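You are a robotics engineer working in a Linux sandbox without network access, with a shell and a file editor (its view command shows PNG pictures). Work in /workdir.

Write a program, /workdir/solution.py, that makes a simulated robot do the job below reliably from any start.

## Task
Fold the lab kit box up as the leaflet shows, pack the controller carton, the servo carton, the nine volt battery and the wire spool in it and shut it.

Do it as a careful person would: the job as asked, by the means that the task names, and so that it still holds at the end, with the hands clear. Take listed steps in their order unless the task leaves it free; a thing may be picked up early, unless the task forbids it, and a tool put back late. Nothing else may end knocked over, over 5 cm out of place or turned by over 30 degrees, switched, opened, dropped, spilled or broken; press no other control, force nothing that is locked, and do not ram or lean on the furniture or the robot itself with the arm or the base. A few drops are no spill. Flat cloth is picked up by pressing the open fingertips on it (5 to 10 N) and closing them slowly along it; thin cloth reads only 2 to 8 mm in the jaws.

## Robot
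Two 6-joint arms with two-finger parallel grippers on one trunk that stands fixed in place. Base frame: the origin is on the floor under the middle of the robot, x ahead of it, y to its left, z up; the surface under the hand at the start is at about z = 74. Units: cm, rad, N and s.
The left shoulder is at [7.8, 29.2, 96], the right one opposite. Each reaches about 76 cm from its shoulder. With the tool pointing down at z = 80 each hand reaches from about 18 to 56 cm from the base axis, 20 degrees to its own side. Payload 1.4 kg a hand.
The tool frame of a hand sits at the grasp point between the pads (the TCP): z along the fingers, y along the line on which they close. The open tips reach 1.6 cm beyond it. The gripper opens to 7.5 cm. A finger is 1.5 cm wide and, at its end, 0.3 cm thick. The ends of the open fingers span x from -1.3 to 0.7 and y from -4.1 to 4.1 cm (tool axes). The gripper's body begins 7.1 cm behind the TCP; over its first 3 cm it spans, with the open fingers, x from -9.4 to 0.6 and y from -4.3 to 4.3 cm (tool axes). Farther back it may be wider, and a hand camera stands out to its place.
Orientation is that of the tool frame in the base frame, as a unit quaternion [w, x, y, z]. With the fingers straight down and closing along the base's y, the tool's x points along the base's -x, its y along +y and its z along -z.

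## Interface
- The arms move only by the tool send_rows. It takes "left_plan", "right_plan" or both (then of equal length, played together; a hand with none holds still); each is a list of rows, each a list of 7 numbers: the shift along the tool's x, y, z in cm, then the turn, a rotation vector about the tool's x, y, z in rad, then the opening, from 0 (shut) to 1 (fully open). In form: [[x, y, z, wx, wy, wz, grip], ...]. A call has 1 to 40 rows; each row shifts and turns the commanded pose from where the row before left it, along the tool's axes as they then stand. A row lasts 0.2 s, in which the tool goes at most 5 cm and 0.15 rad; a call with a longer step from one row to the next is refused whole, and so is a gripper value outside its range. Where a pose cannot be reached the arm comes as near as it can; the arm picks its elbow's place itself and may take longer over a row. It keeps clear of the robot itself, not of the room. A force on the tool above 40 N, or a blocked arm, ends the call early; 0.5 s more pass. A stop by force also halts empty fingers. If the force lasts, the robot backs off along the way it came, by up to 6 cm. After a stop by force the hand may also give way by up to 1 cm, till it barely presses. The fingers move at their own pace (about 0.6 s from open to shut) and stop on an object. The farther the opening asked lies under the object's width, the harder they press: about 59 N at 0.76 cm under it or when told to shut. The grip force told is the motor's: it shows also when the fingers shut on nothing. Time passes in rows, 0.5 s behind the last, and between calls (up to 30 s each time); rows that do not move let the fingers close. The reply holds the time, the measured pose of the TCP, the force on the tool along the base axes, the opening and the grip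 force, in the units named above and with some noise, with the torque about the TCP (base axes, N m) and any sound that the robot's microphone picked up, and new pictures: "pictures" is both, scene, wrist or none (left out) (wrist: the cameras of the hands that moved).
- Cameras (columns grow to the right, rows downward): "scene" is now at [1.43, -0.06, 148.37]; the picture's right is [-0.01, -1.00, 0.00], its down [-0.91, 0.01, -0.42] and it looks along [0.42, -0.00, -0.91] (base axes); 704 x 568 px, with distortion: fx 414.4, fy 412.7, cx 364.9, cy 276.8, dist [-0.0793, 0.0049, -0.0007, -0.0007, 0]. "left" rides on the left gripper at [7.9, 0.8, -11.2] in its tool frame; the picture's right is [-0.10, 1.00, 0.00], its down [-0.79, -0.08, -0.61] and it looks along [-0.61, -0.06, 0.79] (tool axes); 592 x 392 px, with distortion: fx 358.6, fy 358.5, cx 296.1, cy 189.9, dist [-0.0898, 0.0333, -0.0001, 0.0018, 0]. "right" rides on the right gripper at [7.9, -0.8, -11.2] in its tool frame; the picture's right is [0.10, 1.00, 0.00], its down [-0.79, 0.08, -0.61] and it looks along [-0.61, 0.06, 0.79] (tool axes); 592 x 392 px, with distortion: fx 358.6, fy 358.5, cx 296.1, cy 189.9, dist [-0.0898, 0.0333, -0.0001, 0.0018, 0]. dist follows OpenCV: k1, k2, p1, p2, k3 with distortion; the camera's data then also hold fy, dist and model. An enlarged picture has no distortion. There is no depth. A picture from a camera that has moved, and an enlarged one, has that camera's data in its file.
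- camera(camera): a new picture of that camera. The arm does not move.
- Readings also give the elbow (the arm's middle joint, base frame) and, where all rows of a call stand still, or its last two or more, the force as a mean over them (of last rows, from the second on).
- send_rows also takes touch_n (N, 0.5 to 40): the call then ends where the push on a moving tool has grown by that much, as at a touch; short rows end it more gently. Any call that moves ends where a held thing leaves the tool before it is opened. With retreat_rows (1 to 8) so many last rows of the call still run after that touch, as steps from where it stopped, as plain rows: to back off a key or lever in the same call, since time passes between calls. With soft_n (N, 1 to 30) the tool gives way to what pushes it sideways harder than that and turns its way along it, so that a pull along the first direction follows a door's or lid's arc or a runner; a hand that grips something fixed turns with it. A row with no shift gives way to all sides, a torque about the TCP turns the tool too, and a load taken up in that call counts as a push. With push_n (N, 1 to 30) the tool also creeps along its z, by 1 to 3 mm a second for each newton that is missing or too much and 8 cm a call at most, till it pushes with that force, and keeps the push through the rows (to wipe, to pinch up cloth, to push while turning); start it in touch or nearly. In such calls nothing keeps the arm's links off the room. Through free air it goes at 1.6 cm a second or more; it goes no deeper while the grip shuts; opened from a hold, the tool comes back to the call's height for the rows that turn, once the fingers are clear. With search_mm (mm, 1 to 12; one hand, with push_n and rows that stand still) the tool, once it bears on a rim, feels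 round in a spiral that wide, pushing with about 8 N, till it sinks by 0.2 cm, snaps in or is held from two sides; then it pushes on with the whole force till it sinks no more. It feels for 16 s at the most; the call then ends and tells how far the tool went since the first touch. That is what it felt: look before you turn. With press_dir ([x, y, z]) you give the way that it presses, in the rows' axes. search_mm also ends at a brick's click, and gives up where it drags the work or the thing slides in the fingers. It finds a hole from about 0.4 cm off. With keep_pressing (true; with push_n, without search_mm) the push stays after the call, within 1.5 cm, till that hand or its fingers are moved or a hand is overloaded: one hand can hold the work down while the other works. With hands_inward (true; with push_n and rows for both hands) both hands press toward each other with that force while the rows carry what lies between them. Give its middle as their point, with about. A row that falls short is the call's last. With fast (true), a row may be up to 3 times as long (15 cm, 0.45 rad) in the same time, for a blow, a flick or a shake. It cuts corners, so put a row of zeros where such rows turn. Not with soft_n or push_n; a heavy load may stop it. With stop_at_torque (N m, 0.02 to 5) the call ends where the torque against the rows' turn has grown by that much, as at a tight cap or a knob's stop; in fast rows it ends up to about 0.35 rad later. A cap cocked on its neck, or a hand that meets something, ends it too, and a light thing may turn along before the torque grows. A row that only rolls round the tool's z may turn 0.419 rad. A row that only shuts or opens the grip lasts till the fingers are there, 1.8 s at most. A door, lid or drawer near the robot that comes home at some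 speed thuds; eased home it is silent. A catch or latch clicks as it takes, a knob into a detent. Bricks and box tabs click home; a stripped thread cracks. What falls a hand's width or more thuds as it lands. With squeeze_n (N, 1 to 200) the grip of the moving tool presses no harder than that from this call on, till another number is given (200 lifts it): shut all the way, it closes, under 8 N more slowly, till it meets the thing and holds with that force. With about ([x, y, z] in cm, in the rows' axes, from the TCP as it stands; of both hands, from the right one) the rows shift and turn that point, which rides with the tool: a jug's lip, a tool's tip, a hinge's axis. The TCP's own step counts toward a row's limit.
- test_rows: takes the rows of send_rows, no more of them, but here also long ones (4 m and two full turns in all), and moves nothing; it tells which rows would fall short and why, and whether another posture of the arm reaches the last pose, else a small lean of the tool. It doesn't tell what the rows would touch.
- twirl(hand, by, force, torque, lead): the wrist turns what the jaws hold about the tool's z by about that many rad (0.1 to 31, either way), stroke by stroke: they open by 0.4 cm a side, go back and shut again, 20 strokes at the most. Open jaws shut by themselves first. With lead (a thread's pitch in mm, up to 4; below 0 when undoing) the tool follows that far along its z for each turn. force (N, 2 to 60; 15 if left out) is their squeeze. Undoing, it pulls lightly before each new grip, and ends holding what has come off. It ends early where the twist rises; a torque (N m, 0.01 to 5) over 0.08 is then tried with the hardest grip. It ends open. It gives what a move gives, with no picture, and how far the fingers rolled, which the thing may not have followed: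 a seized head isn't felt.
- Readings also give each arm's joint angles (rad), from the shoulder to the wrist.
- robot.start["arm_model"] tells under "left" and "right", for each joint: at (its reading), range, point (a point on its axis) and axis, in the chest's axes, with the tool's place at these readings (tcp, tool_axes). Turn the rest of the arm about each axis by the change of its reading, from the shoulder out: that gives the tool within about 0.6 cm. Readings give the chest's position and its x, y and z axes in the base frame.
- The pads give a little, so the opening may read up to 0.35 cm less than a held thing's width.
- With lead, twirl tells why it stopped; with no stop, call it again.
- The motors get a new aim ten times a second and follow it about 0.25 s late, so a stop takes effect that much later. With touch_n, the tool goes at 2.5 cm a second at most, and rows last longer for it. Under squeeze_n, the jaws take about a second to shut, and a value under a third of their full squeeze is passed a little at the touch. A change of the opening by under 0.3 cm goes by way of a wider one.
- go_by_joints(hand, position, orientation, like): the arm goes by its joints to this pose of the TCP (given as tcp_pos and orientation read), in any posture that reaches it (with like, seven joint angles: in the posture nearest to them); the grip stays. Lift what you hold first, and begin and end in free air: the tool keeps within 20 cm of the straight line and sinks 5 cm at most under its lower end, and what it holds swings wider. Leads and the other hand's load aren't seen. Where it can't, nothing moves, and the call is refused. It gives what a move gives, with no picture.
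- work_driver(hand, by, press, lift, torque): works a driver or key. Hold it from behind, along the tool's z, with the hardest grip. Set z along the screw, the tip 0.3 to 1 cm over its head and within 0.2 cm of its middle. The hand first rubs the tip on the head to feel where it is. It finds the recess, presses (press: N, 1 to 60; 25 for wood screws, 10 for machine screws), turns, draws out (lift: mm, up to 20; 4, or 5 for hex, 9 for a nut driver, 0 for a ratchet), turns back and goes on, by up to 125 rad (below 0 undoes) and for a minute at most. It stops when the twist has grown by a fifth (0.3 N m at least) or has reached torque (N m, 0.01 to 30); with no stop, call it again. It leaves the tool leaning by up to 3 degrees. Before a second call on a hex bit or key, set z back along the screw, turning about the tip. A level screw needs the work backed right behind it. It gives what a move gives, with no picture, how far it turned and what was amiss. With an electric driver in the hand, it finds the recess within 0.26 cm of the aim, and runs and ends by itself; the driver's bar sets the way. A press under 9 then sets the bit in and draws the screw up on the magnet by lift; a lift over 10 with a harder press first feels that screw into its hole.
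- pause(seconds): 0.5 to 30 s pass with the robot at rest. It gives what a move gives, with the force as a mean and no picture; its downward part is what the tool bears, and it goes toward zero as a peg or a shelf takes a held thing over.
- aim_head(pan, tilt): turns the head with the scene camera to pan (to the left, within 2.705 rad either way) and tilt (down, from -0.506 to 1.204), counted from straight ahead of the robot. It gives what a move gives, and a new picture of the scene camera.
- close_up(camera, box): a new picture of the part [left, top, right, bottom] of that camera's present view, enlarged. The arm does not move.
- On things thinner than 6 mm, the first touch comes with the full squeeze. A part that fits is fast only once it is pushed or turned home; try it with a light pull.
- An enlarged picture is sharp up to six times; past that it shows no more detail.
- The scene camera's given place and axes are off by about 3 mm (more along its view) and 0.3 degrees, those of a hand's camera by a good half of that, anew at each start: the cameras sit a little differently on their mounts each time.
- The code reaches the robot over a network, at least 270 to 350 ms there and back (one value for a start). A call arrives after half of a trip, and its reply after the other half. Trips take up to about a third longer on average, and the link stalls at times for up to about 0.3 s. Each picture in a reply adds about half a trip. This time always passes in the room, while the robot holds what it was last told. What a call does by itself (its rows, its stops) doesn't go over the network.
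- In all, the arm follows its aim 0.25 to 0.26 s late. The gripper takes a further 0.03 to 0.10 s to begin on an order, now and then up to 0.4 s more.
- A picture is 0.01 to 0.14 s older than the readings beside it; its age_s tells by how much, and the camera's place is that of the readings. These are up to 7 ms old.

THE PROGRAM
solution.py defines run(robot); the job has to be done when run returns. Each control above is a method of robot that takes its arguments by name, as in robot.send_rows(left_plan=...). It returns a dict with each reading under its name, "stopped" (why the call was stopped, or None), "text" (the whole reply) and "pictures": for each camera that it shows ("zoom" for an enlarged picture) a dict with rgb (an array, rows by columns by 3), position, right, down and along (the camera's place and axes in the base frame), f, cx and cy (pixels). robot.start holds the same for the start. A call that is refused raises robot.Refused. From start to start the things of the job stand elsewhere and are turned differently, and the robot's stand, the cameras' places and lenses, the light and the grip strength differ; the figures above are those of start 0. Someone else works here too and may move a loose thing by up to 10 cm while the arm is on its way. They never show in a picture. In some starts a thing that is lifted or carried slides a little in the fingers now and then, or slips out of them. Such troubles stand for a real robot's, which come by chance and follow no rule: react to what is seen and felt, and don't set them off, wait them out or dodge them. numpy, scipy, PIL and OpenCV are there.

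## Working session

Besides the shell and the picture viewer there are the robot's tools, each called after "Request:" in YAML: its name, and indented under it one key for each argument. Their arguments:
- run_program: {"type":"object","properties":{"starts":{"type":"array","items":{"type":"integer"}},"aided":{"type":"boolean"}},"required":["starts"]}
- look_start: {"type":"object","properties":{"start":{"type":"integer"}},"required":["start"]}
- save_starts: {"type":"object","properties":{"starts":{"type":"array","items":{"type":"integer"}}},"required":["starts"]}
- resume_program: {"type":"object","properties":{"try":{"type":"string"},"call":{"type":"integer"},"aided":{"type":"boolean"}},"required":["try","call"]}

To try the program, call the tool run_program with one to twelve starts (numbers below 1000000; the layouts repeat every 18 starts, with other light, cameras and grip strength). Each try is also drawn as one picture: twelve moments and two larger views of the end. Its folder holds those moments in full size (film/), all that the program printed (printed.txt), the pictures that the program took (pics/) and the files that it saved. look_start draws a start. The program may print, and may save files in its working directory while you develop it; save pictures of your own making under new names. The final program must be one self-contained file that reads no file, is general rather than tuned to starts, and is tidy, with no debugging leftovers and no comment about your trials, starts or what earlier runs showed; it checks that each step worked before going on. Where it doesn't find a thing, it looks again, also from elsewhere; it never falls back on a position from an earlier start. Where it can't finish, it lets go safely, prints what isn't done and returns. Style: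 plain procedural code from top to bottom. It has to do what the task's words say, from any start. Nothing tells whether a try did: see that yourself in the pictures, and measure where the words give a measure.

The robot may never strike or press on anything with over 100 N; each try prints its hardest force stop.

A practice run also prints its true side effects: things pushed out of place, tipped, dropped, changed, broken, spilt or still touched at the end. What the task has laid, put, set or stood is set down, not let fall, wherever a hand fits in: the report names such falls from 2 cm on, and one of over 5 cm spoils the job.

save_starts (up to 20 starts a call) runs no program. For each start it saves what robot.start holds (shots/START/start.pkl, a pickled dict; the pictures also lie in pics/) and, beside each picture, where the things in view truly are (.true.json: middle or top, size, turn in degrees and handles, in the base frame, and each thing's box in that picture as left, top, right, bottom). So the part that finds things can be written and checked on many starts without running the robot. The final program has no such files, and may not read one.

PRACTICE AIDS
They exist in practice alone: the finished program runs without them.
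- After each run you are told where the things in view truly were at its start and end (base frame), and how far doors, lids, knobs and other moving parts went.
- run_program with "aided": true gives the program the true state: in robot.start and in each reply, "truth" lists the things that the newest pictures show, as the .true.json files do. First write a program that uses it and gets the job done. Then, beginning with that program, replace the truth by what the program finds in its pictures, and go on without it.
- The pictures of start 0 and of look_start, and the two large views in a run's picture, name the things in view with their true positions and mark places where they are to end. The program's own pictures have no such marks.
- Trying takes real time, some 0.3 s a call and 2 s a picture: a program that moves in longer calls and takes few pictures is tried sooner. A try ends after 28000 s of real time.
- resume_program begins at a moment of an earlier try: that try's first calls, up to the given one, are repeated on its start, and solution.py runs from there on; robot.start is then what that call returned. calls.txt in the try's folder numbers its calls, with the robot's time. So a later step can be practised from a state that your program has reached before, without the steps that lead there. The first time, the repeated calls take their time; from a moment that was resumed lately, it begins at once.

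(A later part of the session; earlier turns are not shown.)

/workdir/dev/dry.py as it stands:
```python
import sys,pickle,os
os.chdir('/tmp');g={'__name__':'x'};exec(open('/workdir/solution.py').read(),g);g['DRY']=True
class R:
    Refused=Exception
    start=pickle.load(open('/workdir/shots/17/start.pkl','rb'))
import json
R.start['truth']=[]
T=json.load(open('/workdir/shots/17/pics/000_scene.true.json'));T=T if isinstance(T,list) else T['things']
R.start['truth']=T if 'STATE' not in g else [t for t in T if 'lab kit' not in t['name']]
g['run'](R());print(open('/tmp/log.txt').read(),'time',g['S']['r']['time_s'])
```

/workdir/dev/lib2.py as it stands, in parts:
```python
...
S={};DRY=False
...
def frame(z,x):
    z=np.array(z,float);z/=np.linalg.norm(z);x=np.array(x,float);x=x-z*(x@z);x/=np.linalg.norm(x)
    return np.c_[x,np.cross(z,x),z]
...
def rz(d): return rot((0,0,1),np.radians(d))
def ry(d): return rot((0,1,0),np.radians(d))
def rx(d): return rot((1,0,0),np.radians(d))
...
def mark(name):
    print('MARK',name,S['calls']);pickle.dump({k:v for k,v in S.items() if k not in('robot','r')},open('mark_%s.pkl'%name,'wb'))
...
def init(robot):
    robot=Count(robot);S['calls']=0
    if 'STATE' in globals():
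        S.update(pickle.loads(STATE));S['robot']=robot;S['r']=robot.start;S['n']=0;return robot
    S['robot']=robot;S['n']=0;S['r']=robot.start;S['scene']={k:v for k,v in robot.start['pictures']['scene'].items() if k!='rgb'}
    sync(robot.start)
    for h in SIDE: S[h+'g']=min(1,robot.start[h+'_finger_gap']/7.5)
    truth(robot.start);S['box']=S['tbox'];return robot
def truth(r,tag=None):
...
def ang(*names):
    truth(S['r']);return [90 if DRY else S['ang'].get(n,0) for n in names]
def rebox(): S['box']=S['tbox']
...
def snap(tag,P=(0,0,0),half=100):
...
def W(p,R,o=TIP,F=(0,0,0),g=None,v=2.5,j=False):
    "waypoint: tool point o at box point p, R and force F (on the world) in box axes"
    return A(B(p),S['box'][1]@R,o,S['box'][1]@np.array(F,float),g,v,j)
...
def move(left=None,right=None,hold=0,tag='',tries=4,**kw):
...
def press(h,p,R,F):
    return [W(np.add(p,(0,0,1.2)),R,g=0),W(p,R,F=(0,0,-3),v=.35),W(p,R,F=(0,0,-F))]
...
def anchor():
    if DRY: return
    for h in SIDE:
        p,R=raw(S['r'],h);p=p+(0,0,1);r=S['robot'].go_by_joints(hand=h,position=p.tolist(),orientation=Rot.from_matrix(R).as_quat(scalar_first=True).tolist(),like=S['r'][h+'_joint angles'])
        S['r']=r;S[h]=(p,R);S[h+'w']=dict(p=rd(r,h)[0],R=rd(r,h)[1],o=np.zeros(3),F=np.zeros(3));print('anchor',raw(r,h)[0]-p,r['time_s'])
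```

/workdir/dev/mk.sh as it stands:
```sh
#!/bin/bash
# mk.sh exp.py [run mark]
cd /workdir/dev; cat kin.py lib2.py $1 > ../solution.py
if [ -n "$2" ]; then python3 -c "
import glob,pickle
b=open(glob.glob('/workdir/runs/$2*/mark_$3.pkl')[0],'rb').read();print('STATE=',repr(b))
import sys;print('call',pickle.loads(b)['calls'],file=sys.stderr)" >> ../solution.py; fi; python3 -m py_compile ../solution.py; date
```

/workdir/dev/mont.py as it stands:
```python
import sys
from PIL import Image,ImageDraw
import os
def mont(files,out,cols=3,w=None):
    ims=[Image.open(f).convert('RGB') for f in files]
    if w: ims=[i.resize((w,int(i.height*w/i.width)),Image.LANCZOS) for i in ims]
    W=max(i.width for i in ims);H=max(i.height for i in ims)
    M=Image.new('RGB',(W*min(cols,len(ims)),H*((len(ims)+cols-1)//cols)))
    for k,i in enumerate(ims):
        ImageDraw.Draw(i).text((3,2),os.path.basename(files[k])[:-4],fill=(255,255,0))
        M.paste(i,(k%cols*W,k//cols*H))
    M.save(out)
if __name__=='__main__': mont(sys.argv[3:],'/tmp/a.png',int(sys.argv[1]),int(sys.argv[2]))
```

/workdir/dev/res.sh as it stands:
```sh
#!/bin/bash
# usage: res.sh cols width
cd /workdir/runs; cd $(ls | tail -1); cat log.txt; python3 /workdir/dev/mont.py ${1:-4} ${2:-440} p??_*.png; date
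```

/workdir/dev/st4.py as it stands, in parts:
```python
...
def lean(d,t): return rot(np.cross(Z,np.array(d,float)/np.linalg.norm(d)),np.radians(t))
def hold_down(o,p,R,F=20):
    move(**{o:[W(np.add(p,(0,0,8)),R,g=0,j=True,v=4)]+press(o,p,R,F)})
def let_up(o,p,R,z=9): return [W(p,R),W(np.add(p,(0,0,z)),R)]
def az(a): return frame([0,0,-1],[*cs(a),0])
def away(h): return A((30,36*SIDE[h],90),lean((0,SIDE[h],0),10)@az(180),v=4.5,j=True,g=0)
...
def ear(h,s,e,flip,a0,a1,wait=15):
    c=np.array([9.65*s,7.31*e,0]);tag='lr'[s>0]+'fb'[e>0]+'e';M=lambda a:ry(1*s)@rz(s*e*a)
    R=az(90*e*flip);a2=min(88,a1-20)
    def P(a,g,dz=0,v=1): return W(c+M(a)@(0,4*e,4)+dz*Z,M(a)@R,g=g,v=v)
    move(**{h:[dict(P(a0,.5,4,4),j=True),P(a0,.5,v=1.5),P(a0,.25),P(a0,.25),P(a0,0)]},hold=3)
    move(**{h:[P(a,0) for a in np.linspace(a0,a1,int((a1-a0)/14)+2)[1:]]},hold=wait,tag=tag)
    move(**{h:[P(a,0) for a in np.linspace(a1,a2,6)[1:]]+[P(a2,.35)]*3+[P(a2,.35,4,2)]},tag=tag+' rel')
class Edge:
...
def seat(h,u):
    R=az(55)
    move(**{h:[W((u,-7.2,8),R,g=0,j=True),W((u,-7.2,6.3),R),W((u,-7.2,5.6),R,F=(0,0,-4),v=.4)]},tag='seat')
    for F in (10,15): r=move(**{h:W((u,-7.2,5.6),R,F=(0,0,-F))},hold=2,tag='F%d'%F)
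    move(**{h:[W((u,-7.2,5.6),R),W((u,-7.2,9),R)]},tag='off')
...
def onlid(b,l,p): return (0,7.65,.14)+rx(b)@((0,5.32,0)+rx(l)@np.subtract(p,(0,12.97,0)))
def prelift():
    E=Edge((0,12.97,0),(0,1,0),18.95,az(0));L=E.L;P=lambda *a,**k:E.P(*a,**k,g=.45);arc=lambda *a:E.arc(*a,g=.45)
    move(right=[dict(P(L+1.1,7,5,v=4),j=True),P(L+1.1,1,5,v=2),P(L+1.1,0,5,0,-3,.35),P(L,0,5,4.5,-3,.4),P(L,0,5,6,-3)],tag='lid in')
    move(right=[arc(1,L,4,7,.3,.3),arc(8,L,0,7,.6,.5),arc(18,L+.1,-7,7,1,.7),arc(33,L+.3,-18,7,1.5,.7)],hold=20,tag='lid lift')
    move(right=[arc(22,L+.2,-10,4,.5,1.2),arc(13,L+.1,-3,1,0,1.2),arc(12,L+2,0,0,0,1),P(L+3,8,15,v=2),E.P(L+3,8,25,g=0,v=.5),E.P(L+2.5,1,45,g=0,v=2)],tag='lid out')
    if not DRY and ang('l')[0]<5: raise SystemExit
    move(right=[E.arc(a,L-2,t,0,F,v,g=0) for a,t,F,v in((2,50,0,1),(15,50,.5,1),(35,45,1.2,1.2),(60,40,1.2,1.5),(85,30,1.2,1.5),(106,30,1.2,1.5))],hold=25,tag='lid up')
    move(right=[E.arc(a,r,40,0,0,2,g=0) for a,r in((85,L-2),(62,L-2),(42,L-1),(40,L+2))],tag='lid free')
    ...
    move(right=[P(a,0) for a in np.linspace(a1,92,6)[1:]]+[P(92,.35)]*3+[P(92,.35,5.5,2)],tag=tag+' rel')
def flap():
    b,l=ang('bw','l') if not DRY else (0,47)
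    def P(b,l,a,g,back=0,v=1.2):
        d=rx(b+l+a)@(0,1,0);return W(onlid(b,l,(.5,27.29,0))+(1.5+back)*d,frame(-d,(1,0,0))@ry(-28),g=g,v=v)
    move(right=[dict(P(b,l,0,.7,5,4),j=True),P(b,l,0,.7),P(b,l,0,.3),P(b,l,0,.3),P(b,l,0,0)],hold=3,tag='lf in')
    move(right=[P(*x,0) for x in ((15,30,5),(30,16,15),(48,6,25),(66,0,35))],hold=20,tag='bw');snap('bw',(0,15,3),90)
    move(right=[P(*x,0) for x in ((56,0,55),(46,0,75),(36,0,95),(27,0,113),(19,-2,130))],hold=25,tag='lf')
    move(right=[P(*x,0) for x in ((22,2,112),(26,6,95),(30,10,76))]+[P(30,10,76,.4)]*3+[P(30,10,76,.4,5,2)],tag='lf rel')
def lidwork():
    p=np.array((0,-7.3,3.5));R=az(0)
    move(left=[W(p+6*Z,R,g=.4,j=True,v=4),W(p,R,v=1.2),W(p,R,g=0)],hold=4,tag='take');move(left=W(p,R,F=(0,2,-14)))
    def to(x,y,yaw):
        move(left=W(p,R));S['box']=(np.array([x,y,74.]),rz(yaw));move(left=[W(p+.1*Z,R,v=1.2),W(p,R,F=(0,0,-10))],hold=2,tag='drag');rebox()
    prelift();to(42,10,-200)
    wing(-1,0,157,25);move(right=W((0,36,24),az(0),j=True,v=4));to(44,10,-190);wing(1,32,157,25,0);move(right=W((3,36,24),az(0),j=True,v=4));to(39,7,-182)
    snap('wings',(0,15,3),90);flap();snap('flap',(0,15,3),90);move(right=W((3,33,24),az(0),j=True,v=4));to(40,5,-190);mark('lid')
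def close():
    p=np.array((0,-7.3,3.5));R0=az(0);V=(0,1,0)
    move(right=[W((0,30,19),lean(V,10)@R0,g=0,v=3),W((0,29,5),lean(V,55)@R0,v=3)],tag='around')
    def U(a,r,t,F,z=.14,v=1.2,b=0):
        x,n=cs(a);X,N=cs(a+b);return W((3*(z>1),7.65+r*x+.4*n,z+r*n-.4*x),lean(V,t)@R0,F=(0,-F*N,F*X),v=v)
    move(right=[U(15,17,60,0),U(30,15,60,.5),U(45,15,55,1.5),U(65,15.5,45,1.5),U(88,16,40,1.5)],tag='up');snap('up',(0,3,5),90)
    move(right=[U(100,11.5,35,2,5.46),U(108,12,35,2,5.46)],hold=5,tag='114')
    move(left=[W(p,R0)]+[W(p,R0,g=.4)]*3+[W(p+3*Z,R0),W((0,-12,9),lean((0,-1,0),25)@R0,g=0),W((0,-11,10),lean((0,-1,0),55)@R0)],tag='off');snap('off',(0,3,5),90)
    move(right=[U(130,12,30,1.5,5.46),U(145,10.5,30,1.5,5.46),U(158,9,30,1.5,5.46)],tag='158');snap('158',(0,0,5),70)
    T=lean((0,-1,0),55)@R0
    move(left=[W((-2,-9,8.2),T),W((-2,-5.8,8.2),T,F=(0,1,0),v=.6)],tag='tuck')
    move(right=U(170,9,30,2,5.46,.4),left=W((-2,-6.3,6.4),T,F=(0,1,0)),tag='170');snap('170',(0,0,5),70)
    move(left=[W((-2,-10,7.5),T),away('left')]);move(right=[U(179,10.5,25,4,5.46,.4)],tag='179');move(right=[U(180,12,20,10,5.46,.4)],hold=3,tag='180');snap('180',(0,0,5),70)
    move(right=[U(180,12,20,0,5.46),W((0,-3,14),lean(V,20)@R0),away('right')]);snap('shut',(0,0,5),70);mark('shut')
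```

View /tmp/a.png

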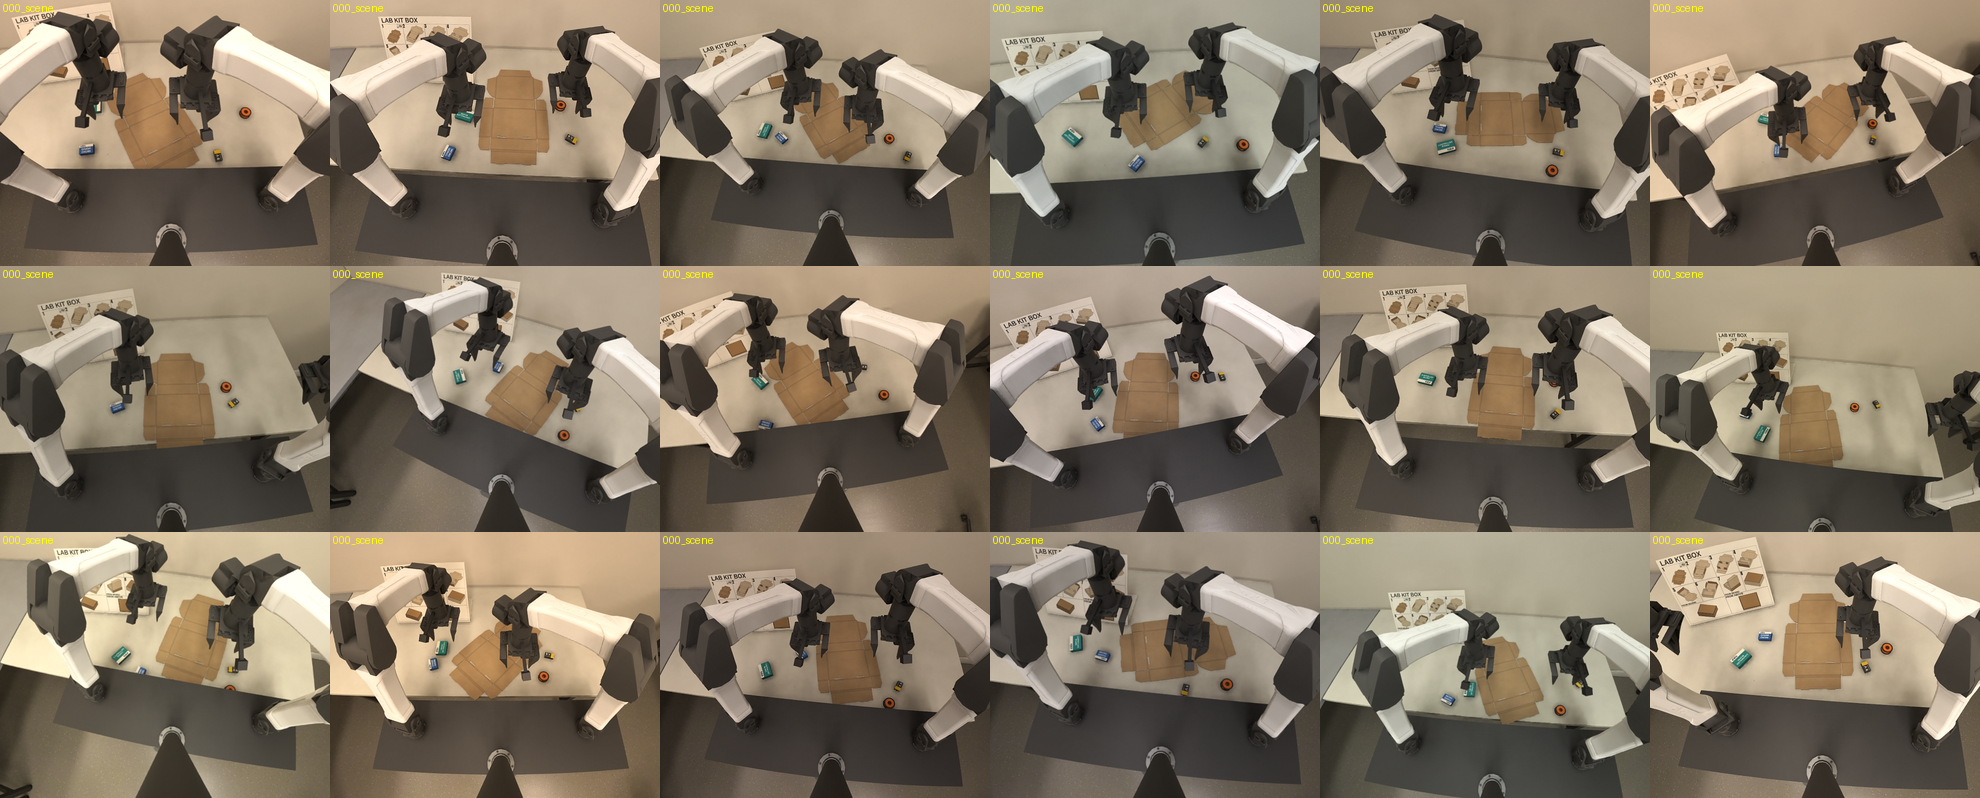

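```bash
cd /workdir; grep -n -i -B3 -A12 "drag\|slide" runs/016_start17/solution.py | tail -40 | cut -c1-220; head -20 runs/016_start17/log.txt runs/016_start17/printed.txt | cut -c1-200; tail -n 14 dev/e20.py | cut -c1-260; grep -l plan_fold dev/*.py
```

```text
165-def HD(h): return {'left':-1,'right':1}[h]
166-def press(h,p,R,F):
167-    return [W(np.add(p,(0,0,1.2)),R,g=0),W(p,R,F=(0,0,-3),v=.35),W(p,R,F=(0,0,-F))]
168:def drag(c,yaw):
169-    Rs={h:ry(15*HD(h))@rx(15)@D for h in SIDE};P={h:(11*HD(h),0,.28) for h in SIDE}
170:    move(**{h:[W(np.add(P[h],(0,0,8)),Rs[h],g=0,j=True,v=4)]+press(h,P[h],Rs[h],8) for h in SIDE},tag='dragdown')
171-    S['box']=(np.array([*c,74.]),rz(yaw))
172:    move(**{h:W(P[h],Rs[h],F=(0,0,-8),v=.8) for h in SIDE},tag='drag')
173-    move(**{h:[W(P[h],Rs[h]),W(np.add(P[h],(0,0,8)),Rs[h])] for h in SIDE},tag='up');rebox()
174-def run(robot):
175-    robot=init(robot)
176-    move(left=park('left'),right=park('right'));snap('s',(0,5,0),150)
177:    drag((37,3),-90);mark('flat')
178-    for s,h,o in ((1,'right','left'),(-1,'left','right')):
179-        L=ry(-25*s)@D;g=.5;R=ry(12*s)@rx(10)@D;off=(.4,-3.75*g*s,1.6)
180-        move(**{o:W((-3*s,0,9),L,g=0),h:W((16.2*s,0,9),R,off,g=g)})
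181-        move(**{o:press(o,(-3*s,0,.28),L,22),h:[W((16.2*s,0,1.2),R,off),W((16.2*s,0,0),R,off,(0,0,-2),v=.35)]},tag='down')
182-        move(**{h:W((14.8*s,0,0),R,off,(-6*s,0,-2),v=.4)},tag='in')
183-        def arc(a,Fr,Ft,r=5.3):
184-            c,n=cs(a);return W((s*(9.65+r*c),0,r*n),R,off,(s*(-Fr*c-Ft*n),0,-Fr*n+Ft*c),v=.5)
185-        move(**{h:arc(0,11,-1)},tag='press')
186-        move(**{h:[arc(0,11,1),arc(5,11,2.5),arc(15,11,3.5)]},tag='15')
187-        move(**{h:[arc(30,10,3.7),arc(45,7,3.7)]},tag='45')
188-        move(**{h:[arc(60,3,4,4.6),arc(75,0,4.5,4)]},tag='75')
189-        for a in ((90,100,110,120) if s>0 else (112,112,112)):
==> runs/016_start17/log.txt <==
  [1 s] t=3 [42.3, 5.2, 74.1] -85.0 0 
dragdown l at [-11.23  -0.37   0.2 ] err [-0.23 -0.37 -0.08] F [-2  1 12] gap 0.02 r at [11.03 -0.62  0.26] err [ 0.03 -0.62 -0.02] F [ 3 -4 10] gap 0.02
      T [42.3, 5.2, 74.1] -85.0 0 
drag l at [-11.77   1.63   0.42] err [-0.77  1.63  0.14] F [0 4 4] gap 0.02 r at [10.97  1.51  0.39] err [-0.03  1.51  0.11] F [-2  6  3] gap 0.02
      T [39.9, 3.8, 74.2] -88.0 0 
up l at [-11.15  -0.03   8.2 ] err [-0.15 -0.03 -0.08] F [-1  0 -3] gap 0.02 r at [11.1   0.13  8.33] err [0.1  0.13 0.05] F [ 1 -1 -2] gap 0.02
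      T [39.8, 3.8, 74.2] -88.0 0 
MARK flat 5
down l at [-3.45 -0.46 -0.17] err [-0.45 -0.46 -0.45] F [-2  1 24] gap 0.02 r at [16.31 -0.33 -0.02] err [ 0.11 -0.33 -0.02] F [ 1 -2  5] gap 3.80
      T [39.8, 3.8, 74.1] -88.0 0 
in r at [14.49 -0.34  0.08] err [-0.31 -0.34  0.08] F [ 7 -1  3] gap 3.86
      T [39.8, 3.8, 74.1] -88.0 0 
press r at [14.37 -0.33  0.13] err [-0.58 -0.33  0.13] F [8 3 3] gap 3.88
      T [39.8, 3.8, 74.1] -88.0 0 
15 r at [8.29 0.91 3.64] err [-6.48  0.91  2.27] F [ 0  0 -2] gap 3.79
      T [39.8, 3.8, 74.1] -88.0 0 
45 r at [9.3  0.32 4.37] err [-4.1   0.32  0.62] F [ 2 -1 -2] gap 3.79
      T [39.8, 3.8, 74.1] -88.0 0 
75 r at [7.79 0.69 5.06] err [-2.89  0.69  1.19] F [ 3 -4  0] gap 3.79
      T [39.8, 3.8, 74.1] -88.0 0 

==> runs/016_start17/printed.txt <==
    o=(0,-3.75*g*sg if face=='pad' else .25*sg,1.6)
    def P(v,z,F=(0,0),sp=.8): return W((0,v,z),lean((0,-1,0),t)@R0,o,(0,*F),g=g,v=sp)
    r=move(**{h:[P(-19.7,1.,sp=2),P(-19.7,1.),P(-19.7,0,(0,-Fd),.4),P(-18.8,0,(Fp*.7,-Fd),.45),P(-18.8,0,(Fp,-Fd))]})
    a=here(h,o);F=S['box'][1].T@r[h+'_wrist_force'] if not DRY else np.zeros(3)
    move(**{h:[P(-18.8,.3,(Fp,.5),.3),P(-18.65,top,(Fp,1.7),.4)]});b=here(h,o);A_=ang('fw','wt','iw')
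    print(face,t,Fp,Fd,fm(a),fm(F,0),fm(b),'lift %.1f'%(np.radians(A_)@(11.15,5.8,5.15)),A_,fm(S['tbox'][0]))
    move(**{h:[P(-19.9,1.,sp=1.)]});rebox()
def run(robot):
    robot=init(robot);truth(robot.start);rebox()
    move(left=away('left'),right=W(hp+9*Z,HR,g=0,j=True));hold_down('right',hp,HR,20);rebox()
    move(left=W((0,-20,6),az(0),j=True))
    for face,ts in (('pad',(10,20,35)),('out',(5,12,20))):
        for t in ts:
            for Fp in (3,6,9): trial('left',face,t,Fp,2.5)
dev/e21.py
dev/e22.py
dev/e23.py
dev/e24.py
dev/e25.py
dev/pl.py
dev/s1.py
dev/st3.py
```

```bash
cd /workdir/dev; python3 - <<'E'
s=open('st4.py').read()
s=s.replace("""    prelift();to(42,10,-200)
""","""    ear('right',-1,1,1,80,158);ear('right',1,1,-1,80,158);snap('ears',(0,5,3),70);move(right=W((0,25,14),az(0),j=True,v=4))
    prelift();to(42,10,-200)
""").replace("snap('wings',(0,15,3),90);flap()","mark('wings');snap('wings',(0,15,3),90);flap()")
open('st4.py','w').write(s)
E
cat st4.py - > e26.py <<'E'
def run(robot):
    robot=init(robot);truth(robot.start);rebox()
    anchor();seat('left',0)
    lidwork();snap('lid',(0,10,3),90)
E
./mk.sh e26.py 040 front; python3 dry.py | awk '!s[$1 $2 $3 $4]++' | head
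```

```text
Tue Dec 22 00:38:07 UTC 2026
NEAR lbe -3.8 (5)
CLEAR lbe plate 17.8 (0) apart -3.1 (5) low 7.5
NEAR lbe rel -3.4 (0)
CLEAR lbe rel plate 17.7 (4) apart -2.6 (0) low 7.5
NEAR  5.4 (0)
NEAR rbe -2.6 (5)
CLEAR rbe plate 7.0 (0) apart -0.7 (5) low 7.5
NEAR rbe rel -1.0 (0)
CLEAR rbe rel plate 7.0 (4) apart -0.0 (0) low 7.6
CLEAR lid up plate 10.7 (0) apart 11.5 (5) low 1.9call 140
```

```bash
cd /workdir/dev; python3 - <<'E'
s=open('st4.py').read()
s=s.replace("""    ear('right',-1,1,1,80,158);ear('right',1,1,-1,80,158);snap('ears',(0,5,3),70);move(right=W((0,25,14),az(0),j=True,v=4))
""","")
open('st4.py','w').write(s)
E
cat st4.py - > e26.py <<'E'
def run(robot):
    robot=init(robot);truth(robot.start);rebox()
    anchor();seat('left',0)
    HL=lean((.3,-1,0),35)@az(-20);hl=np.array((0,-7.4,5.6));hold_down('left',hl,HL,13)
    ear('right',-1,1,1,80,158);ear('right',1,1,-1,80,158);move(left=let_up('left',hl,HL,4),right=W((0,25,14),az(0),j=True,v=4));snap('ears',(0,5,3),70);rebox()
    lidwork();snap('lid',(0,10,3),90)
E
./mk.sh e26.py 040 front; python3 dry.py | awk '!s[$1 $2 $3 $4]++' | head
```

```text
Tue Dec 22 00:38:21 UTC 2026
NEAR lbe 4.5 (5)
CLEAR lbe plate 17.8 (0) apart 0.2 (5) low 7.5
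NEAR lbe rel 4.6 (0)
CLEAR lbe rel plate 17.7 (4) apart 0.8 (0) low 7.5
NEAR rbe 5.2 (4)
NEAR rbe rel 5.2 (0)
CLEAR lid up plate 10.7 (0) apart 11.5 (5) low 1.9
MARK wings 140
MARK lid 140
 time 176.4call 140
```

```bash
cd /workdir/dev; sed -i 's/lean((.3,-1,0),35)@az(-20);hl=np.array((0,-7.4,5.6))/lean((.3,-1,0),43)@az(-20);hl=np.array((1.5,-7.4,5.6))/' e26.py; ./mk.sh e26.py 040 front; python3 dry.py | awk '!s[$1 $2 $3 $4]++' | head
```

```text
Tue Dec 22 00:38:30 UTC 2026
NEAR rbe 6.1 (5)
NEAR rbe rel 6.4 (0)
CLEAR lid up plate 10.7 (0) apart 11.5 (5) low 1.9
MARK wings 140
MARK lid 140
 time 176.8call 140
```

Request:
resume_program:
  try: "040_start17"
  call: 140
  aided: true

```text
start 17: the program ran to its end; ended at 655 s after 50 calls; force stops 0; side effects: kit box front is still touched; kit box inner is still touched; picture: runs/053_start17/film.png
truly, at the start (base frame, cm): lab kit box middle [42.3, 5.2, 74.1], turned -85.0 degrees; controller carton middle [34.1, 37.4, 75.0], turned 147.0 degrees; lab kit box inside top [42.5, 5.3, 74.3], turned -85.0 degrees; servo carton middle [45.9, 29.2, 75.0], turned 92.0 degrees; nine volt battery middle [34.3, -15.4, 74.8], turned 24.0 degrees; wire spool middle [43.7, -24.8, 75.0], turned -83.0 degrees; lab kit box right front ear middle [33.2, -7.9, 74.1], turned to -0.0 degrees (shut 90.0, open 0.0); lab kit box right side middle [43.4, -7.0, 74.1], turned to 0.0 degrees (shut 90.0, open 0.0); lab kit box front wall middle [32.0, 4.3, 74.1], turned to -0.0 degrees (shut 90.0, open 0.0); lab kit box wall top middle [29.0, 4.0, 74.1], turned to -0.0 degrees (shut 90.0, open 0.0); lab kit box inner wall middle [26.1, 3.8, 74.1], turned to -0.0 degrees (shut 90.0, open 0.0); lab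 kit box right back ear middle [53.6, -6.1, 74.1], turned to 0.0 degrees (shut 90.0, open 0.0); lab kit box left front ear middle [31.0, 16.6, 74.1], turned to -0.0 degrees (shut 90.0, open 0.0); lab kit box back wall middle [52.6, 6.2, 74.1], turned to -0.0 degrees (shut 90.0, open 0.0); lab kit box left side middle [41.2, 17.5, 74.1], turned to 0.0 degrees (shut 90.0, open 0.0); lab kit box right lid wing middle [63.7, -4.1, 74.1], turned to 0.0 degrees (shut 90.0, open 0.0)
truly, at the end (base frame, cm): lab kit box middle [40.1, 5.1, 74.1], turned 170.0 degrees; controller carton middle [34.1, 37.4, 75.0], turned 147.0 degrees; lab kit box inside top [40.1, 4.9, 74.3], turned 170.0 degrees; servo carton middle [45.9, 29.2, 75.0], turned 92.0 degrees; nine volt battery middle [28.0, -43.2, 74.8], turned 0.0 degrees; wire spool middle [38.3, -43.1, 75.0], turned -179.0 degrees; lab kit box wall top middle [41.4, 12.3, 79.5], turned to 87.3 degrees (shut 90.0, open 0.0); lab kit box inner wall middle [41.3, 12.0, 76.9], turned to 93.2 degrees (shut 90.0, open 0.0); lab kit box front wall middle [41.4, 12.6, 76.8], turned to 89.9 degrees (shut 90.0, open 0.0); lab kit box left front ear middle [48.0, 11.2, 76.8], turned to 89.6 degrees (shut 90.0, open 0.0); lab kit box left side middle [49.7, 3.5, 76.8], turned to 89.9 degrees (shut 90.0, open 0.0); lab kit box right side middle [30.6, 6.7, 76.8], turned to 89.9 degrees (shut 90.0, open 0.0); lab kit box lid flap middle [36.4, -17.0, 86.5], turned to 70.8 degrees (shut 90.0, open 0.0); lab kit box right back ear middle [32.3, -1.0, 76.8], turned to 91.0 degrees (shut 90.0, open 0.0); lab kit box left back ear middle [45.5, -3.2, 76.8], turned to 90.6 degrees (shut 90.0, open 0.0); lab kit box back wall middle [38.4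, -5.1, 74.4], turned to 4.4 degrees (shut 90.0, open 0.0)
truly, parts that move: lab kit box right front ear turns from 90 (shut) to 0 (open) degrees: -0 at the start, -0 to 89.8 on the way, 89.6 at the end; lab kit box right side turns from 90 (shut) to 0 (open) degrees: 0 at the start, 0 to 90.3 on the way, 89.9 at the end; lab kit box front wall turns from 90 (shut) to 0 (open) degrees: -0 at the start, -0 to 90.5 on the way, 89.9 at the end; lab kit box wall top turns from 90 (shut) to 0 (open) degrees: -0 at the start, -0 to 88.7 on the way, 87.3 at the end; lab kit box inner wall turns from 90 (shut) to 0 (open) degrees: -0 at the start, -0 to 102.2 on the way, 93.2 at the end; lab kit box right back ear turns from 90 (shut) to 0 (open) degrees: 0 at the start, 0 to 157.2 on the way, 91 at the end; lab kit box left front ear turns from 90 (shut) to 0 (open) degrees: -0 at the start, -0 to 89.6 on the way, 89.6 at the end; lab kit box back wall turns from 90 (shut) to 0 (open) degrees: -0 at the start, -1.1 to 4.6 on the way, 4.4 at the end
```

```bash
cd /workdir; dev/res.sh 3 500
```

```text
anchor [-0.25 -0.06 -0.44] 460.2
anchor [-0.17  0.16 -0.4 ] 461.2
   >> seat heard: click, click
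seat l (0.1,-7.4,5.5) e(0.1,-0.2,-0.1) F(-1,-0,7) g0.0 | (37.1,3.9,74.1) -180  wt 80.6 iw 98.5
F10 l (0.1,-7.5,5.5) e(0.1,-0.3,-0.1) F(-1,-1,13) g0.0 |  
F15 l (0.1,-7.5,5.3) e(0.1,-0.3,-0.3) F(-1,-1,16) g0.0 |  wt 87.9 iw 91.4
off l (0.0,-7.2,8.9) e(0.0,0.0,-0.1) F(-3,1,-1) g0.0 |  
lbe r (-8.3,3.7,4.2) e(-0.1,0.1,0.2) F(-3,-2,0) g0.2 | (37.1,3.9,74.2) -180  lbe 157.6
lbe rel r (-5.5,7.5,7.9) e(0.2,0.0,-0.2) F(-0,0,-2) g2.6 |  lbe 90.8
rbe r (8.1,3.7,4.3) e(-0.1,0.1,0.3) F(-2,-2,2) g0.2 | (37.1,3.9,74.3) -180 1 rbe 157.2
rbe rel r (5.6,7.5,7.9) e(-0.1,0.0,-0.2) F(0,0,-2) g2.6 | (37.1,3.9,74.2) -180  rbe 91.3
  [1 ears] t=510 (37.1,3.8,74.1) -180  
take l (0.1,-7.3,3.4) e(0.1,-0.0,-0.1) F(-1,1,2) g0.9 | (37.1,3.8,74.2) -180  iw 92.7
lid in r (0.1,31.4,-0.1) e(0.1,-0.5,-0.1) F(1,7,5) g3.5 |  
lid lift r (-0.1,28.7,10.3) e(-0.1,-0.5,-0.2) F(3,8,2) g3.5 | (37.1,3.8,74.1) -180  lf 4.3 l 22.0
lid out r (-0.0,34.4,1.1) e(-0.0,0.0,0.1) F(3,-3,1) g0.0 | (37.1,3.8,74.2) -180  lf 1.3 l 5.5
lid up r (-0.0,8.3,16.5) e(-0.0,-0.1,-0.0) F(2,3,-0) g0.0 |  lf 2.6 l 95.7
lid free r (0.2,29.1,13.5) e(0.2,0.0,-0.0) F(5,-3,-0) g0.0 | (37.1,3.8,74.1) -180  lf 1.4 l 48.7
drag l (0.0,-7.4,3.2) e(0.0,-0.1,-0.3) F(3,0,11) g0.9 | (42.0,9.8,74.1) 160  
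llw in r (-12.2,19.4,7.6) e(-0.1,-0.1,0.1) F(1,1,-0) g0.2 |  
llw r (-6.5,18.7,8.3) e(0.1,0.1,0.1) F(-3,-2,1) g0.2 | (42.0,9.8,74.2) 160  llw 154.1 lf -19.9
llw rel r (-9.2,20.9,13.5) e(-0.2,-0.0,-0.0) F(-2,-3,-0) g2.6 |  llw 90.5 lf -8.4
drag l (0.1,-7.4,3.2) e(0.1,-0.1,-0.3) F(-1,2,11) g0.9 | (43.8,9.9,74.1) 169  
rlw in r (11.8,18.5,8.5) e(0.2,0.2,-0.0) F(-2,1,-0) g0.4 | (43.8,9.9,74.2) 169  rlw 28.0 l 50.1
rlw r (6.5,18.9,8.2) e(-0.0,0.2,-0.0) F(6,4,4) g0.3 | (43.8,9.9,74.2) 170  rlw 147.5 l 46.3 lf -18.8
rlw rel r (9.1,20.8,13.6) e(-0.0,-0.1,0.1) F(-1,-1,-1) g2.6 | (43.8,9.9,74.1) 169  rlw 86.6 lf -0.6 l 48.0
drag l (-0.1,-7.5,3.3) e(-0.1,-0.2,-0.2) F(-6,1,14) g0.9 | (39.2,7.1,74.1) 178  
MARK wings 179
  [2 wings] t=620  
lf in r (0.4,23.6,12.0) e(-0.1,0.0,0.1) F(0,1,2) g0.2 |  
bw r (0.2,14.2,18.9) e(-0.3,-1.1,-0.6) F(2,3,-5) g0.2 | (39.1,6.9,74.4) 178 2 lf 13.3 fw 90.5 l 63.0
  [3 bw] t=634  
lf r (0.3,24.7,7.2) e(-0.2,-0.4,0.4) F(0,1,2) g0.2 | (39.1,6.8,74.2) 178  lf 122.3 l 23.4
lf rel r (0.6,20.5,17.8) e(0.1,0.1,-0.1) F(3,3,-1) g3.0 | (39.1,6.8,74.1) 178  lf 70.8 l 39.3
  [4 flap] t=647  
drag l (-0.0,-7.4,3.2) e(-0.0,-0.1,-0.3) F(3,-1,10) g0.9 | (40.1,5.1,74.1) 170  bw 4.4
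MARK lid 189
  [5 lid] t=654  
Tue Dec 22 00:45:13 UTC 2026
```

View /tmp/a.png

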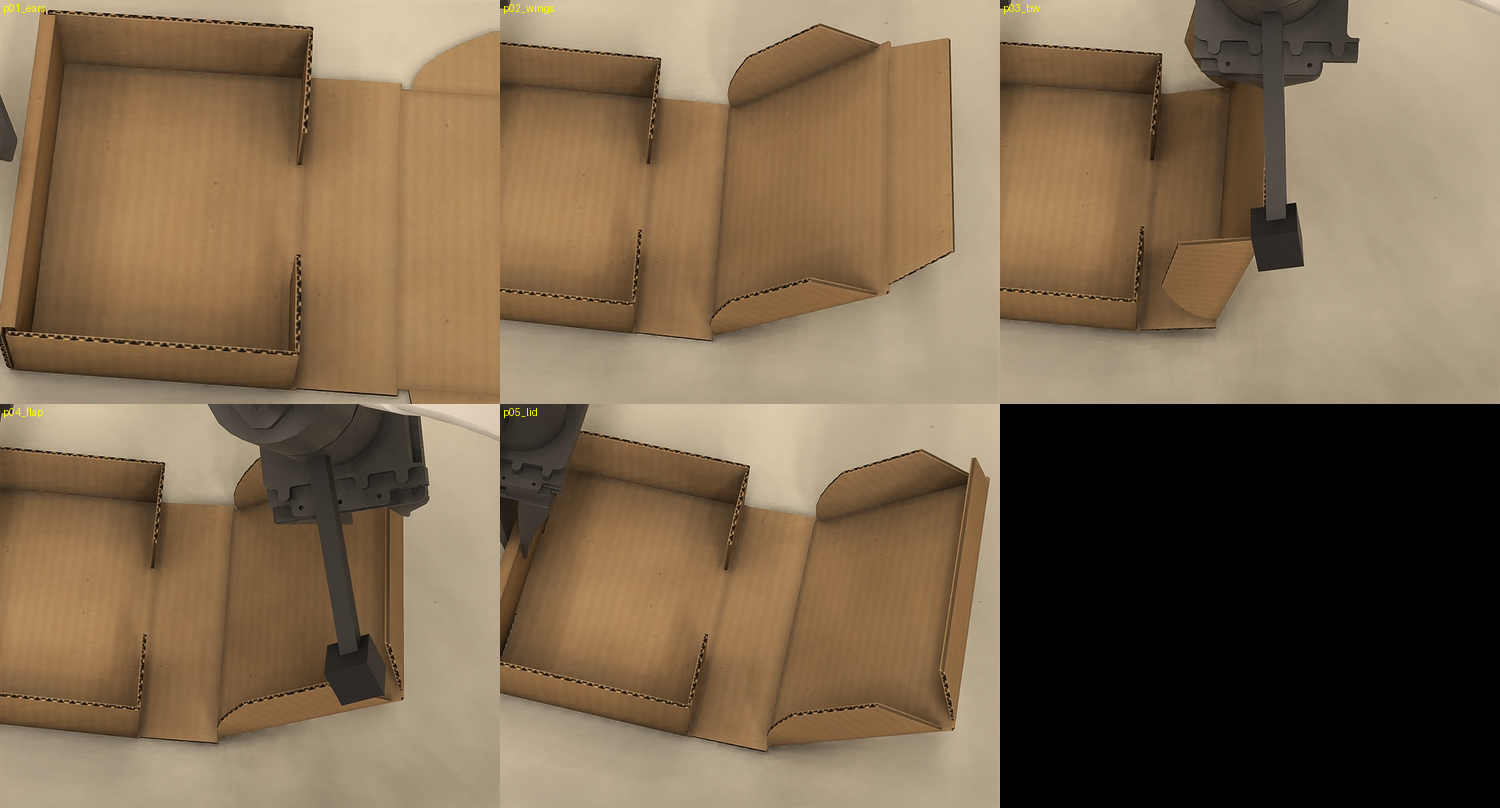

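```bash
cd /workdir/dev; python3 - <<'E'
s=open('st4.py').read()
a=s.index('def flap():');b=s.index('def lidwork():')
s=s[:a]+'''def flap():
    b,l=ang('bw','l') if not DRY else (0,47)
    def P(b,l,a,g,back=0,v=1.2,T=0,N=0):
        d=rx(b+l+a)@(0,1,0);return W(onlid(b,l,(.5,27.29,0))+(1.5+back)*d,frame(-d,(1,0,0))@ry(-28),F=rx(b+.75*l)@(0,T,N),g=g,v=v)
    move(right=[dict(P(b,l,0,.7,5,4),j=True),P(b,l,0,.7),P(b,l,0,.3),P(b,l,0,.3),P(b,l,0,0)],left=W((0,-7.3,3.5),rx(-5)@az(0),F=(0,-2,-14)),hold=3,tag='lf in')
    move(right=[P(15,55,5,0,T=4,N=1),P(30,55,12,0,T=5.5,N=1.2),P(48,50,20,0,T=5.5,N=1)],hold=15,tag='bw');snap('bw',(0,15,3),90)
    move(right=[P(34,46,45,0,T=2),P(20,38,75,0),P(8,28,105,0),P(2,20,126,0)],left=W((0,-7.3,3.5),az(0),F=(0,0,-10)),hold=25,tag='lf')
    move(right=[P(*x,0) for x in ((6,26,110),(10,32,92),(14,36,74))]+[P(14,36,74,.4)]*3+[P(14,36,74,.4,5,2)],tag='lf rel')
'''+s[b:]
a=s.index('def close():')
s=s[:a]+'''def close():
    p=np.array((0,-7.3,3.5));R0=az(0);V=np.array((0,1,0));g=.87;b,l=ang('bw','l') if not DRY else (14,36)
    def U(b,l,r,t,F=0,back=0,v=1.2):
        n=rx(b+l)@Z;return W(onlid(b,l,(2,12.97+r,-.2-back)),lean(V,t)@R0,(0,-(3.75*g+.15)*np.sign(R0[1,1]),1.6),F*n,g,v)
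    move(right=[dict(U(b,l,20,20,0,5,3),j=True),U(b,l,13,55,0,6,2.5),U(b,l,10,60,0,1.5,2)],tag='around')
    move(right=[U(b+10,l+5,9,60,1),U(45,40,8,60,2),U(70,32,7,60,2.5),U(90,22,6,60,3)],tag='up');snap('up',(0,3,5),90)
    T=lambda t:lean(-V,t)@R0
    move(left=[W(p,R0)]+[W(p,R0,g=.33)]*3+[W(p+.8*Z,T(22))],tag='cage')
    move(right=[U(90,36,5.5,59,3.5)],hold=3,tag='36');snap('36',(0,3,5),90)
    move(left=[W((0,-8.8,7.5),T(25)),W((-2,-10.5,9),T(45),g=0),W((-2,-10.5,10),T(55))],tag='off')
    move(right=[U(90,48,5.5,50,3.5),U(90,62,5.5,40,3.5)],hold=3,tag='62');snap('62',(0,0,5),70)
    move(left=[W((-2,-7.5,9.6),T(55)),W((-2,-5.4,8.6),T(55),F=(0,3,-1),v=.6)],hold=3,tag='tuck');snap('tuck',(0,0,5),70)
    move(right=[U(90,71,5.5,35,3.5,v=.3),U(90,80,5.5,30,5,v=.3)],left=[W((-2,-6,6.8),T(55),F=(0,3,-1)),W((-2,-6.3,6.3),T(55),F=(0,3,0))],hold=3,tag='80');snap('80',(0,0,5),70)
    move(left=[W((-2,-10,7.5),T(55)),away('left')]);move(right=[U(90,90,5.5,28,10,v=.3)],hold=3,tag='90');snap('90',(0,0,5),70)
    move(right=[U(90,90,5.5,28,0),U(90,90,4.5,28,0,6)],hold=10,tag='rel');snap('rel',(0,0,5),70);mark('rel');rebox()
    R=lean(V,20)@R0;move(right=[W((0,-5,12),R,g=0)]+press('right',(0,-5,5.6),R,15),hold=5,tag='press');snap('press',(0,0,5),70)
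    move(right=let_up('right',(0,-5,5.6),R)+[away('right')],hold=20);snap('shut',(0,0,5),70);mark('shut')
'''
open('st4.py','w').write(s)
E
cat st4.py - > e26.py <<'E'
def run(robot):
    robot=init(robot);truth(robot.start);rebox()
    p=np.array((0,-7.3,3.5));R=az(0)
    move(left=[W(p,R,g=.4)]*4+[W(p+4*Z,R)]);anchor();rebox()
    move(left=[W(p+4*Z,R,g=.4),W(p,R,v=1.2),W(p,R,g=0)],hold=4,tag='take');move(left=W(p,R,F=(0,0,-10)))
    flap();snap('flap',(0,15,3),90);move(right=W((3,33,24),az(0),j=True,v=4))
    move(left=W(p,R));S['box']=(np.array([40,5,74.]),rz(-190));move(left=[W(p+.1*Z,R,v=1.2),W(p,rx(-4)@R,F=(0,0,-12))],hold=2,tag='drag');rebox();mark('lid')
    close()
E
./mk.sh e26.py 053 wings; python3 dry.py | awk '!s[$1 $2 $3 $4]++' | head
```

```text
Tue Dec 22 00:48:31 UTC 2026
UNREACH right bw 2 5 [0.93 0.89 0.75 1.6  2.25 0.87] -0.05852190825108794
NEAR bw 2.4 (2)
CLEAR bw plate 8.5 (0) apart 0.8 (2) low 14.9
UNREACH right lf 0 1 [0.92 0.85 0.83 1.56 2.26 0.86] -0.02667259602485439
NEAR lf 3.8 (0)
MARK lid 179
MARK rel 179
MARK shut 179
 time 84.9call 179
```

```bash
cd /workdir/dev; python3 - <<'E'
s=open('st4.py').read()
s=s.replace("P(15,55,5,0,T=4,N=1),P(30,55,12,0,T=5.5,N=1.2),P(48,50,20,0,T=5.5,N=1)","P(15,54,0,0,T=4,N=1),P(30,52,0,0,T=6,N=1.2),P(45,46,0,0,T=6,N=1)").replace("P(34,46,45,0,T=2),P(20,38,75,0)","P(30,42,35,0,T=2),P(18,36,72,0)")
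open('st4.py','w').write(s)
E
tail -n 8 e26.py > /tmp/r.py; cat st4.py /tmp/r.py > e26.py; ./mk.sh e26.py 053 wings; python3 dry.py | awk '!s[$1 $2 $3 $4]++' | head
```

```text
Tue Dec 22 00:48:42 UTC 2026
MARK lid 179
MARK rel 179
MARK shut 179
 time 83.70000000000002call 179
```

Request:
resume_program:
  try: "053_start17"
  call: 179
  aided: true

```text
start 17: the program ran to its end; ended at 735 s after 43 calls; force stops 0; side effects: none; picture: runs/054_start17/film.png
truly, at the start (base frame, cm): lab kit box middle [42.3, 5.2, 74.1], turned -85.0 degrees; controller carton middle [34.1, 37.4, 75.0], turned 147.0 degrees; lab kit box inside top [42.5, 5.3, 74.3], turned -85.0 degrees; servo carton middle [45.9, 29.2, 75.0], turned 92.0 degrees; nine volt battery middle [34.3, -15.4, 74.8], turned 24.0 degrees; wire spool middle [43.7, -24.8, 75.0], turned -83.0 degrees; lab kit box right front ear middle [33.2, -7.9, 74.1], turned to -0.0 degrees (shut 90.0, open 0.0); lab kit box right side middle [43.4, -7.0, 74.1], turned to 0.0 degrees (shut 90.0, open 0.0); lab kit box front wall middle [32.0, 4.3, 74.1], turned to -0.0 degrees (shut 90.0, open 0.0); lab kit box wall top middle [29.0, 4.0, 74.1], turned to -0.0 degrees (shut 90.0, open 0.0); lab kit box inner wall middle [26.1, 3.8, 74.1], turned to -0.0 degrees (shut 90.0, open 0.0); lab kit box right back ear middle [53.6, -6.1, 74.1], turned to 0.0 degrees (shut 90.0, open 0.0); lab kit box left front ear middle [31.0, 16.6, 74.1], turned to -0.0 degrees (shut 90.0, open 0.0); lab kit box back wall middle [52.6, 6.2, 74.1], turned to -0.0 degrees (shut 90.0, open 0.0); lab kit box left side middle [41.2, 17.5, 74.1], turned to 0.0 degrees (shut 90.0, open 0.0); lab kit box right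 lid wing middle [63.7, -4.1, 74.1], turned to 0.0 degrees (shut 90.0, open 0.0)
truly, at the end (base frame, cm): lab kit box middle [48.1, 29.7, 74.1], turned 166.0 degrees; controller carton middle [34.1, 37.4, 75.0], turned 147.0 degrees; lab kit box inside top [48.1, 29.5, 74.3], turned 166.0 degrees; servo carton middle [48.8, 40.5, 75.0], turned 76.0 degrees; nine volt battery middle [28.0, -43.2, 74.8], turned 0.0 degrees; wire spool middle [38.3, -43.1, 75.0], turned -179.0 degrees; lab kit box right side middle [38.8, 32.0, 76.8], turned to 89.9 degrees (shut 90.0, open 0.0); lab kit box right back ear middle [39.9, 24.2, 76.8], turned to 90.1 degrees (shut 90.0, open 0.0); lab kit box right lid wing middle [35.3, 16.8, 82.3], turned to 85.2 degrees (shut 90.0, open 0.0); lab kit box wall top middle [49.9, 36.8, 79.5], turned to 89.2 degrees (shut 90.0, open 0.0); lab kit box inner wall middle [49.8, 36.5, 76.9], turned to 90.0 degrees (shut 90.0, open 0.0); lab kit box front wall middle [50.0, 37.2, 76.8], turned to 89.5 degrees (shut 90.0, open 0.0); lab kit box back wall middle [45.7, 19.7, 74.6], turned to 9.4 degrees (shut 90.0, open 0.0); lab kit box lid middle [44.1, 13.2, 80.9], turned to 45.4 degrees (shut 90.0, open 0.0); lab kit box lid flap middle [43.4, 10.5, 88.5], turned to 72.8 degrees (shut 90.0, open 0.0); lab kit box left back ear middle [52.9, 21.0, 76.8], turned to 90.2 degrees (shut 90.0, open 0.0)
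truly, parts that move: lab kit box right front ear turns from 90 (shut) to 0 (open) degrees: -0 at the start, -0 to 90 on the way, 89.6 at the end; lab kit box right side turns from 90 (shut) to 0 (open) degrees: 0 at the start, 0 to 90.4 on the way, 89.9 at the end; lab kit box front wall turns from 90 (shut) to 0 (open) degrees: -0 at the start, -0 to 90.5 on the way, 89.5 at the end; lab kit box wall top turns from 90 (shut) to 0 (open) degrees: -0 at the start, -0 to 93.1 on the way, 89.2 at the end; lab kit box inner wall turns from 90 (shut) to 0 (open) degrees: -0 at the start, -0 to 102.2 on the way, 90 at the end; lab kit box right back ear turns from 90 (shut) to 0 (open) degrees: 0 at the start, 0 to 157.2 on the way, 90.1 at the end; lab kit box left front ear turns from 90 (shut) to 0 (open) degrees: -0 at the start, -0 to -0 on the way, -0 at the end; lab kit box back wall turns from 90 (shut) to 0 (open) degrees: -0 at the start, -1.1 to 32 on the way, 9.4 at the end
```

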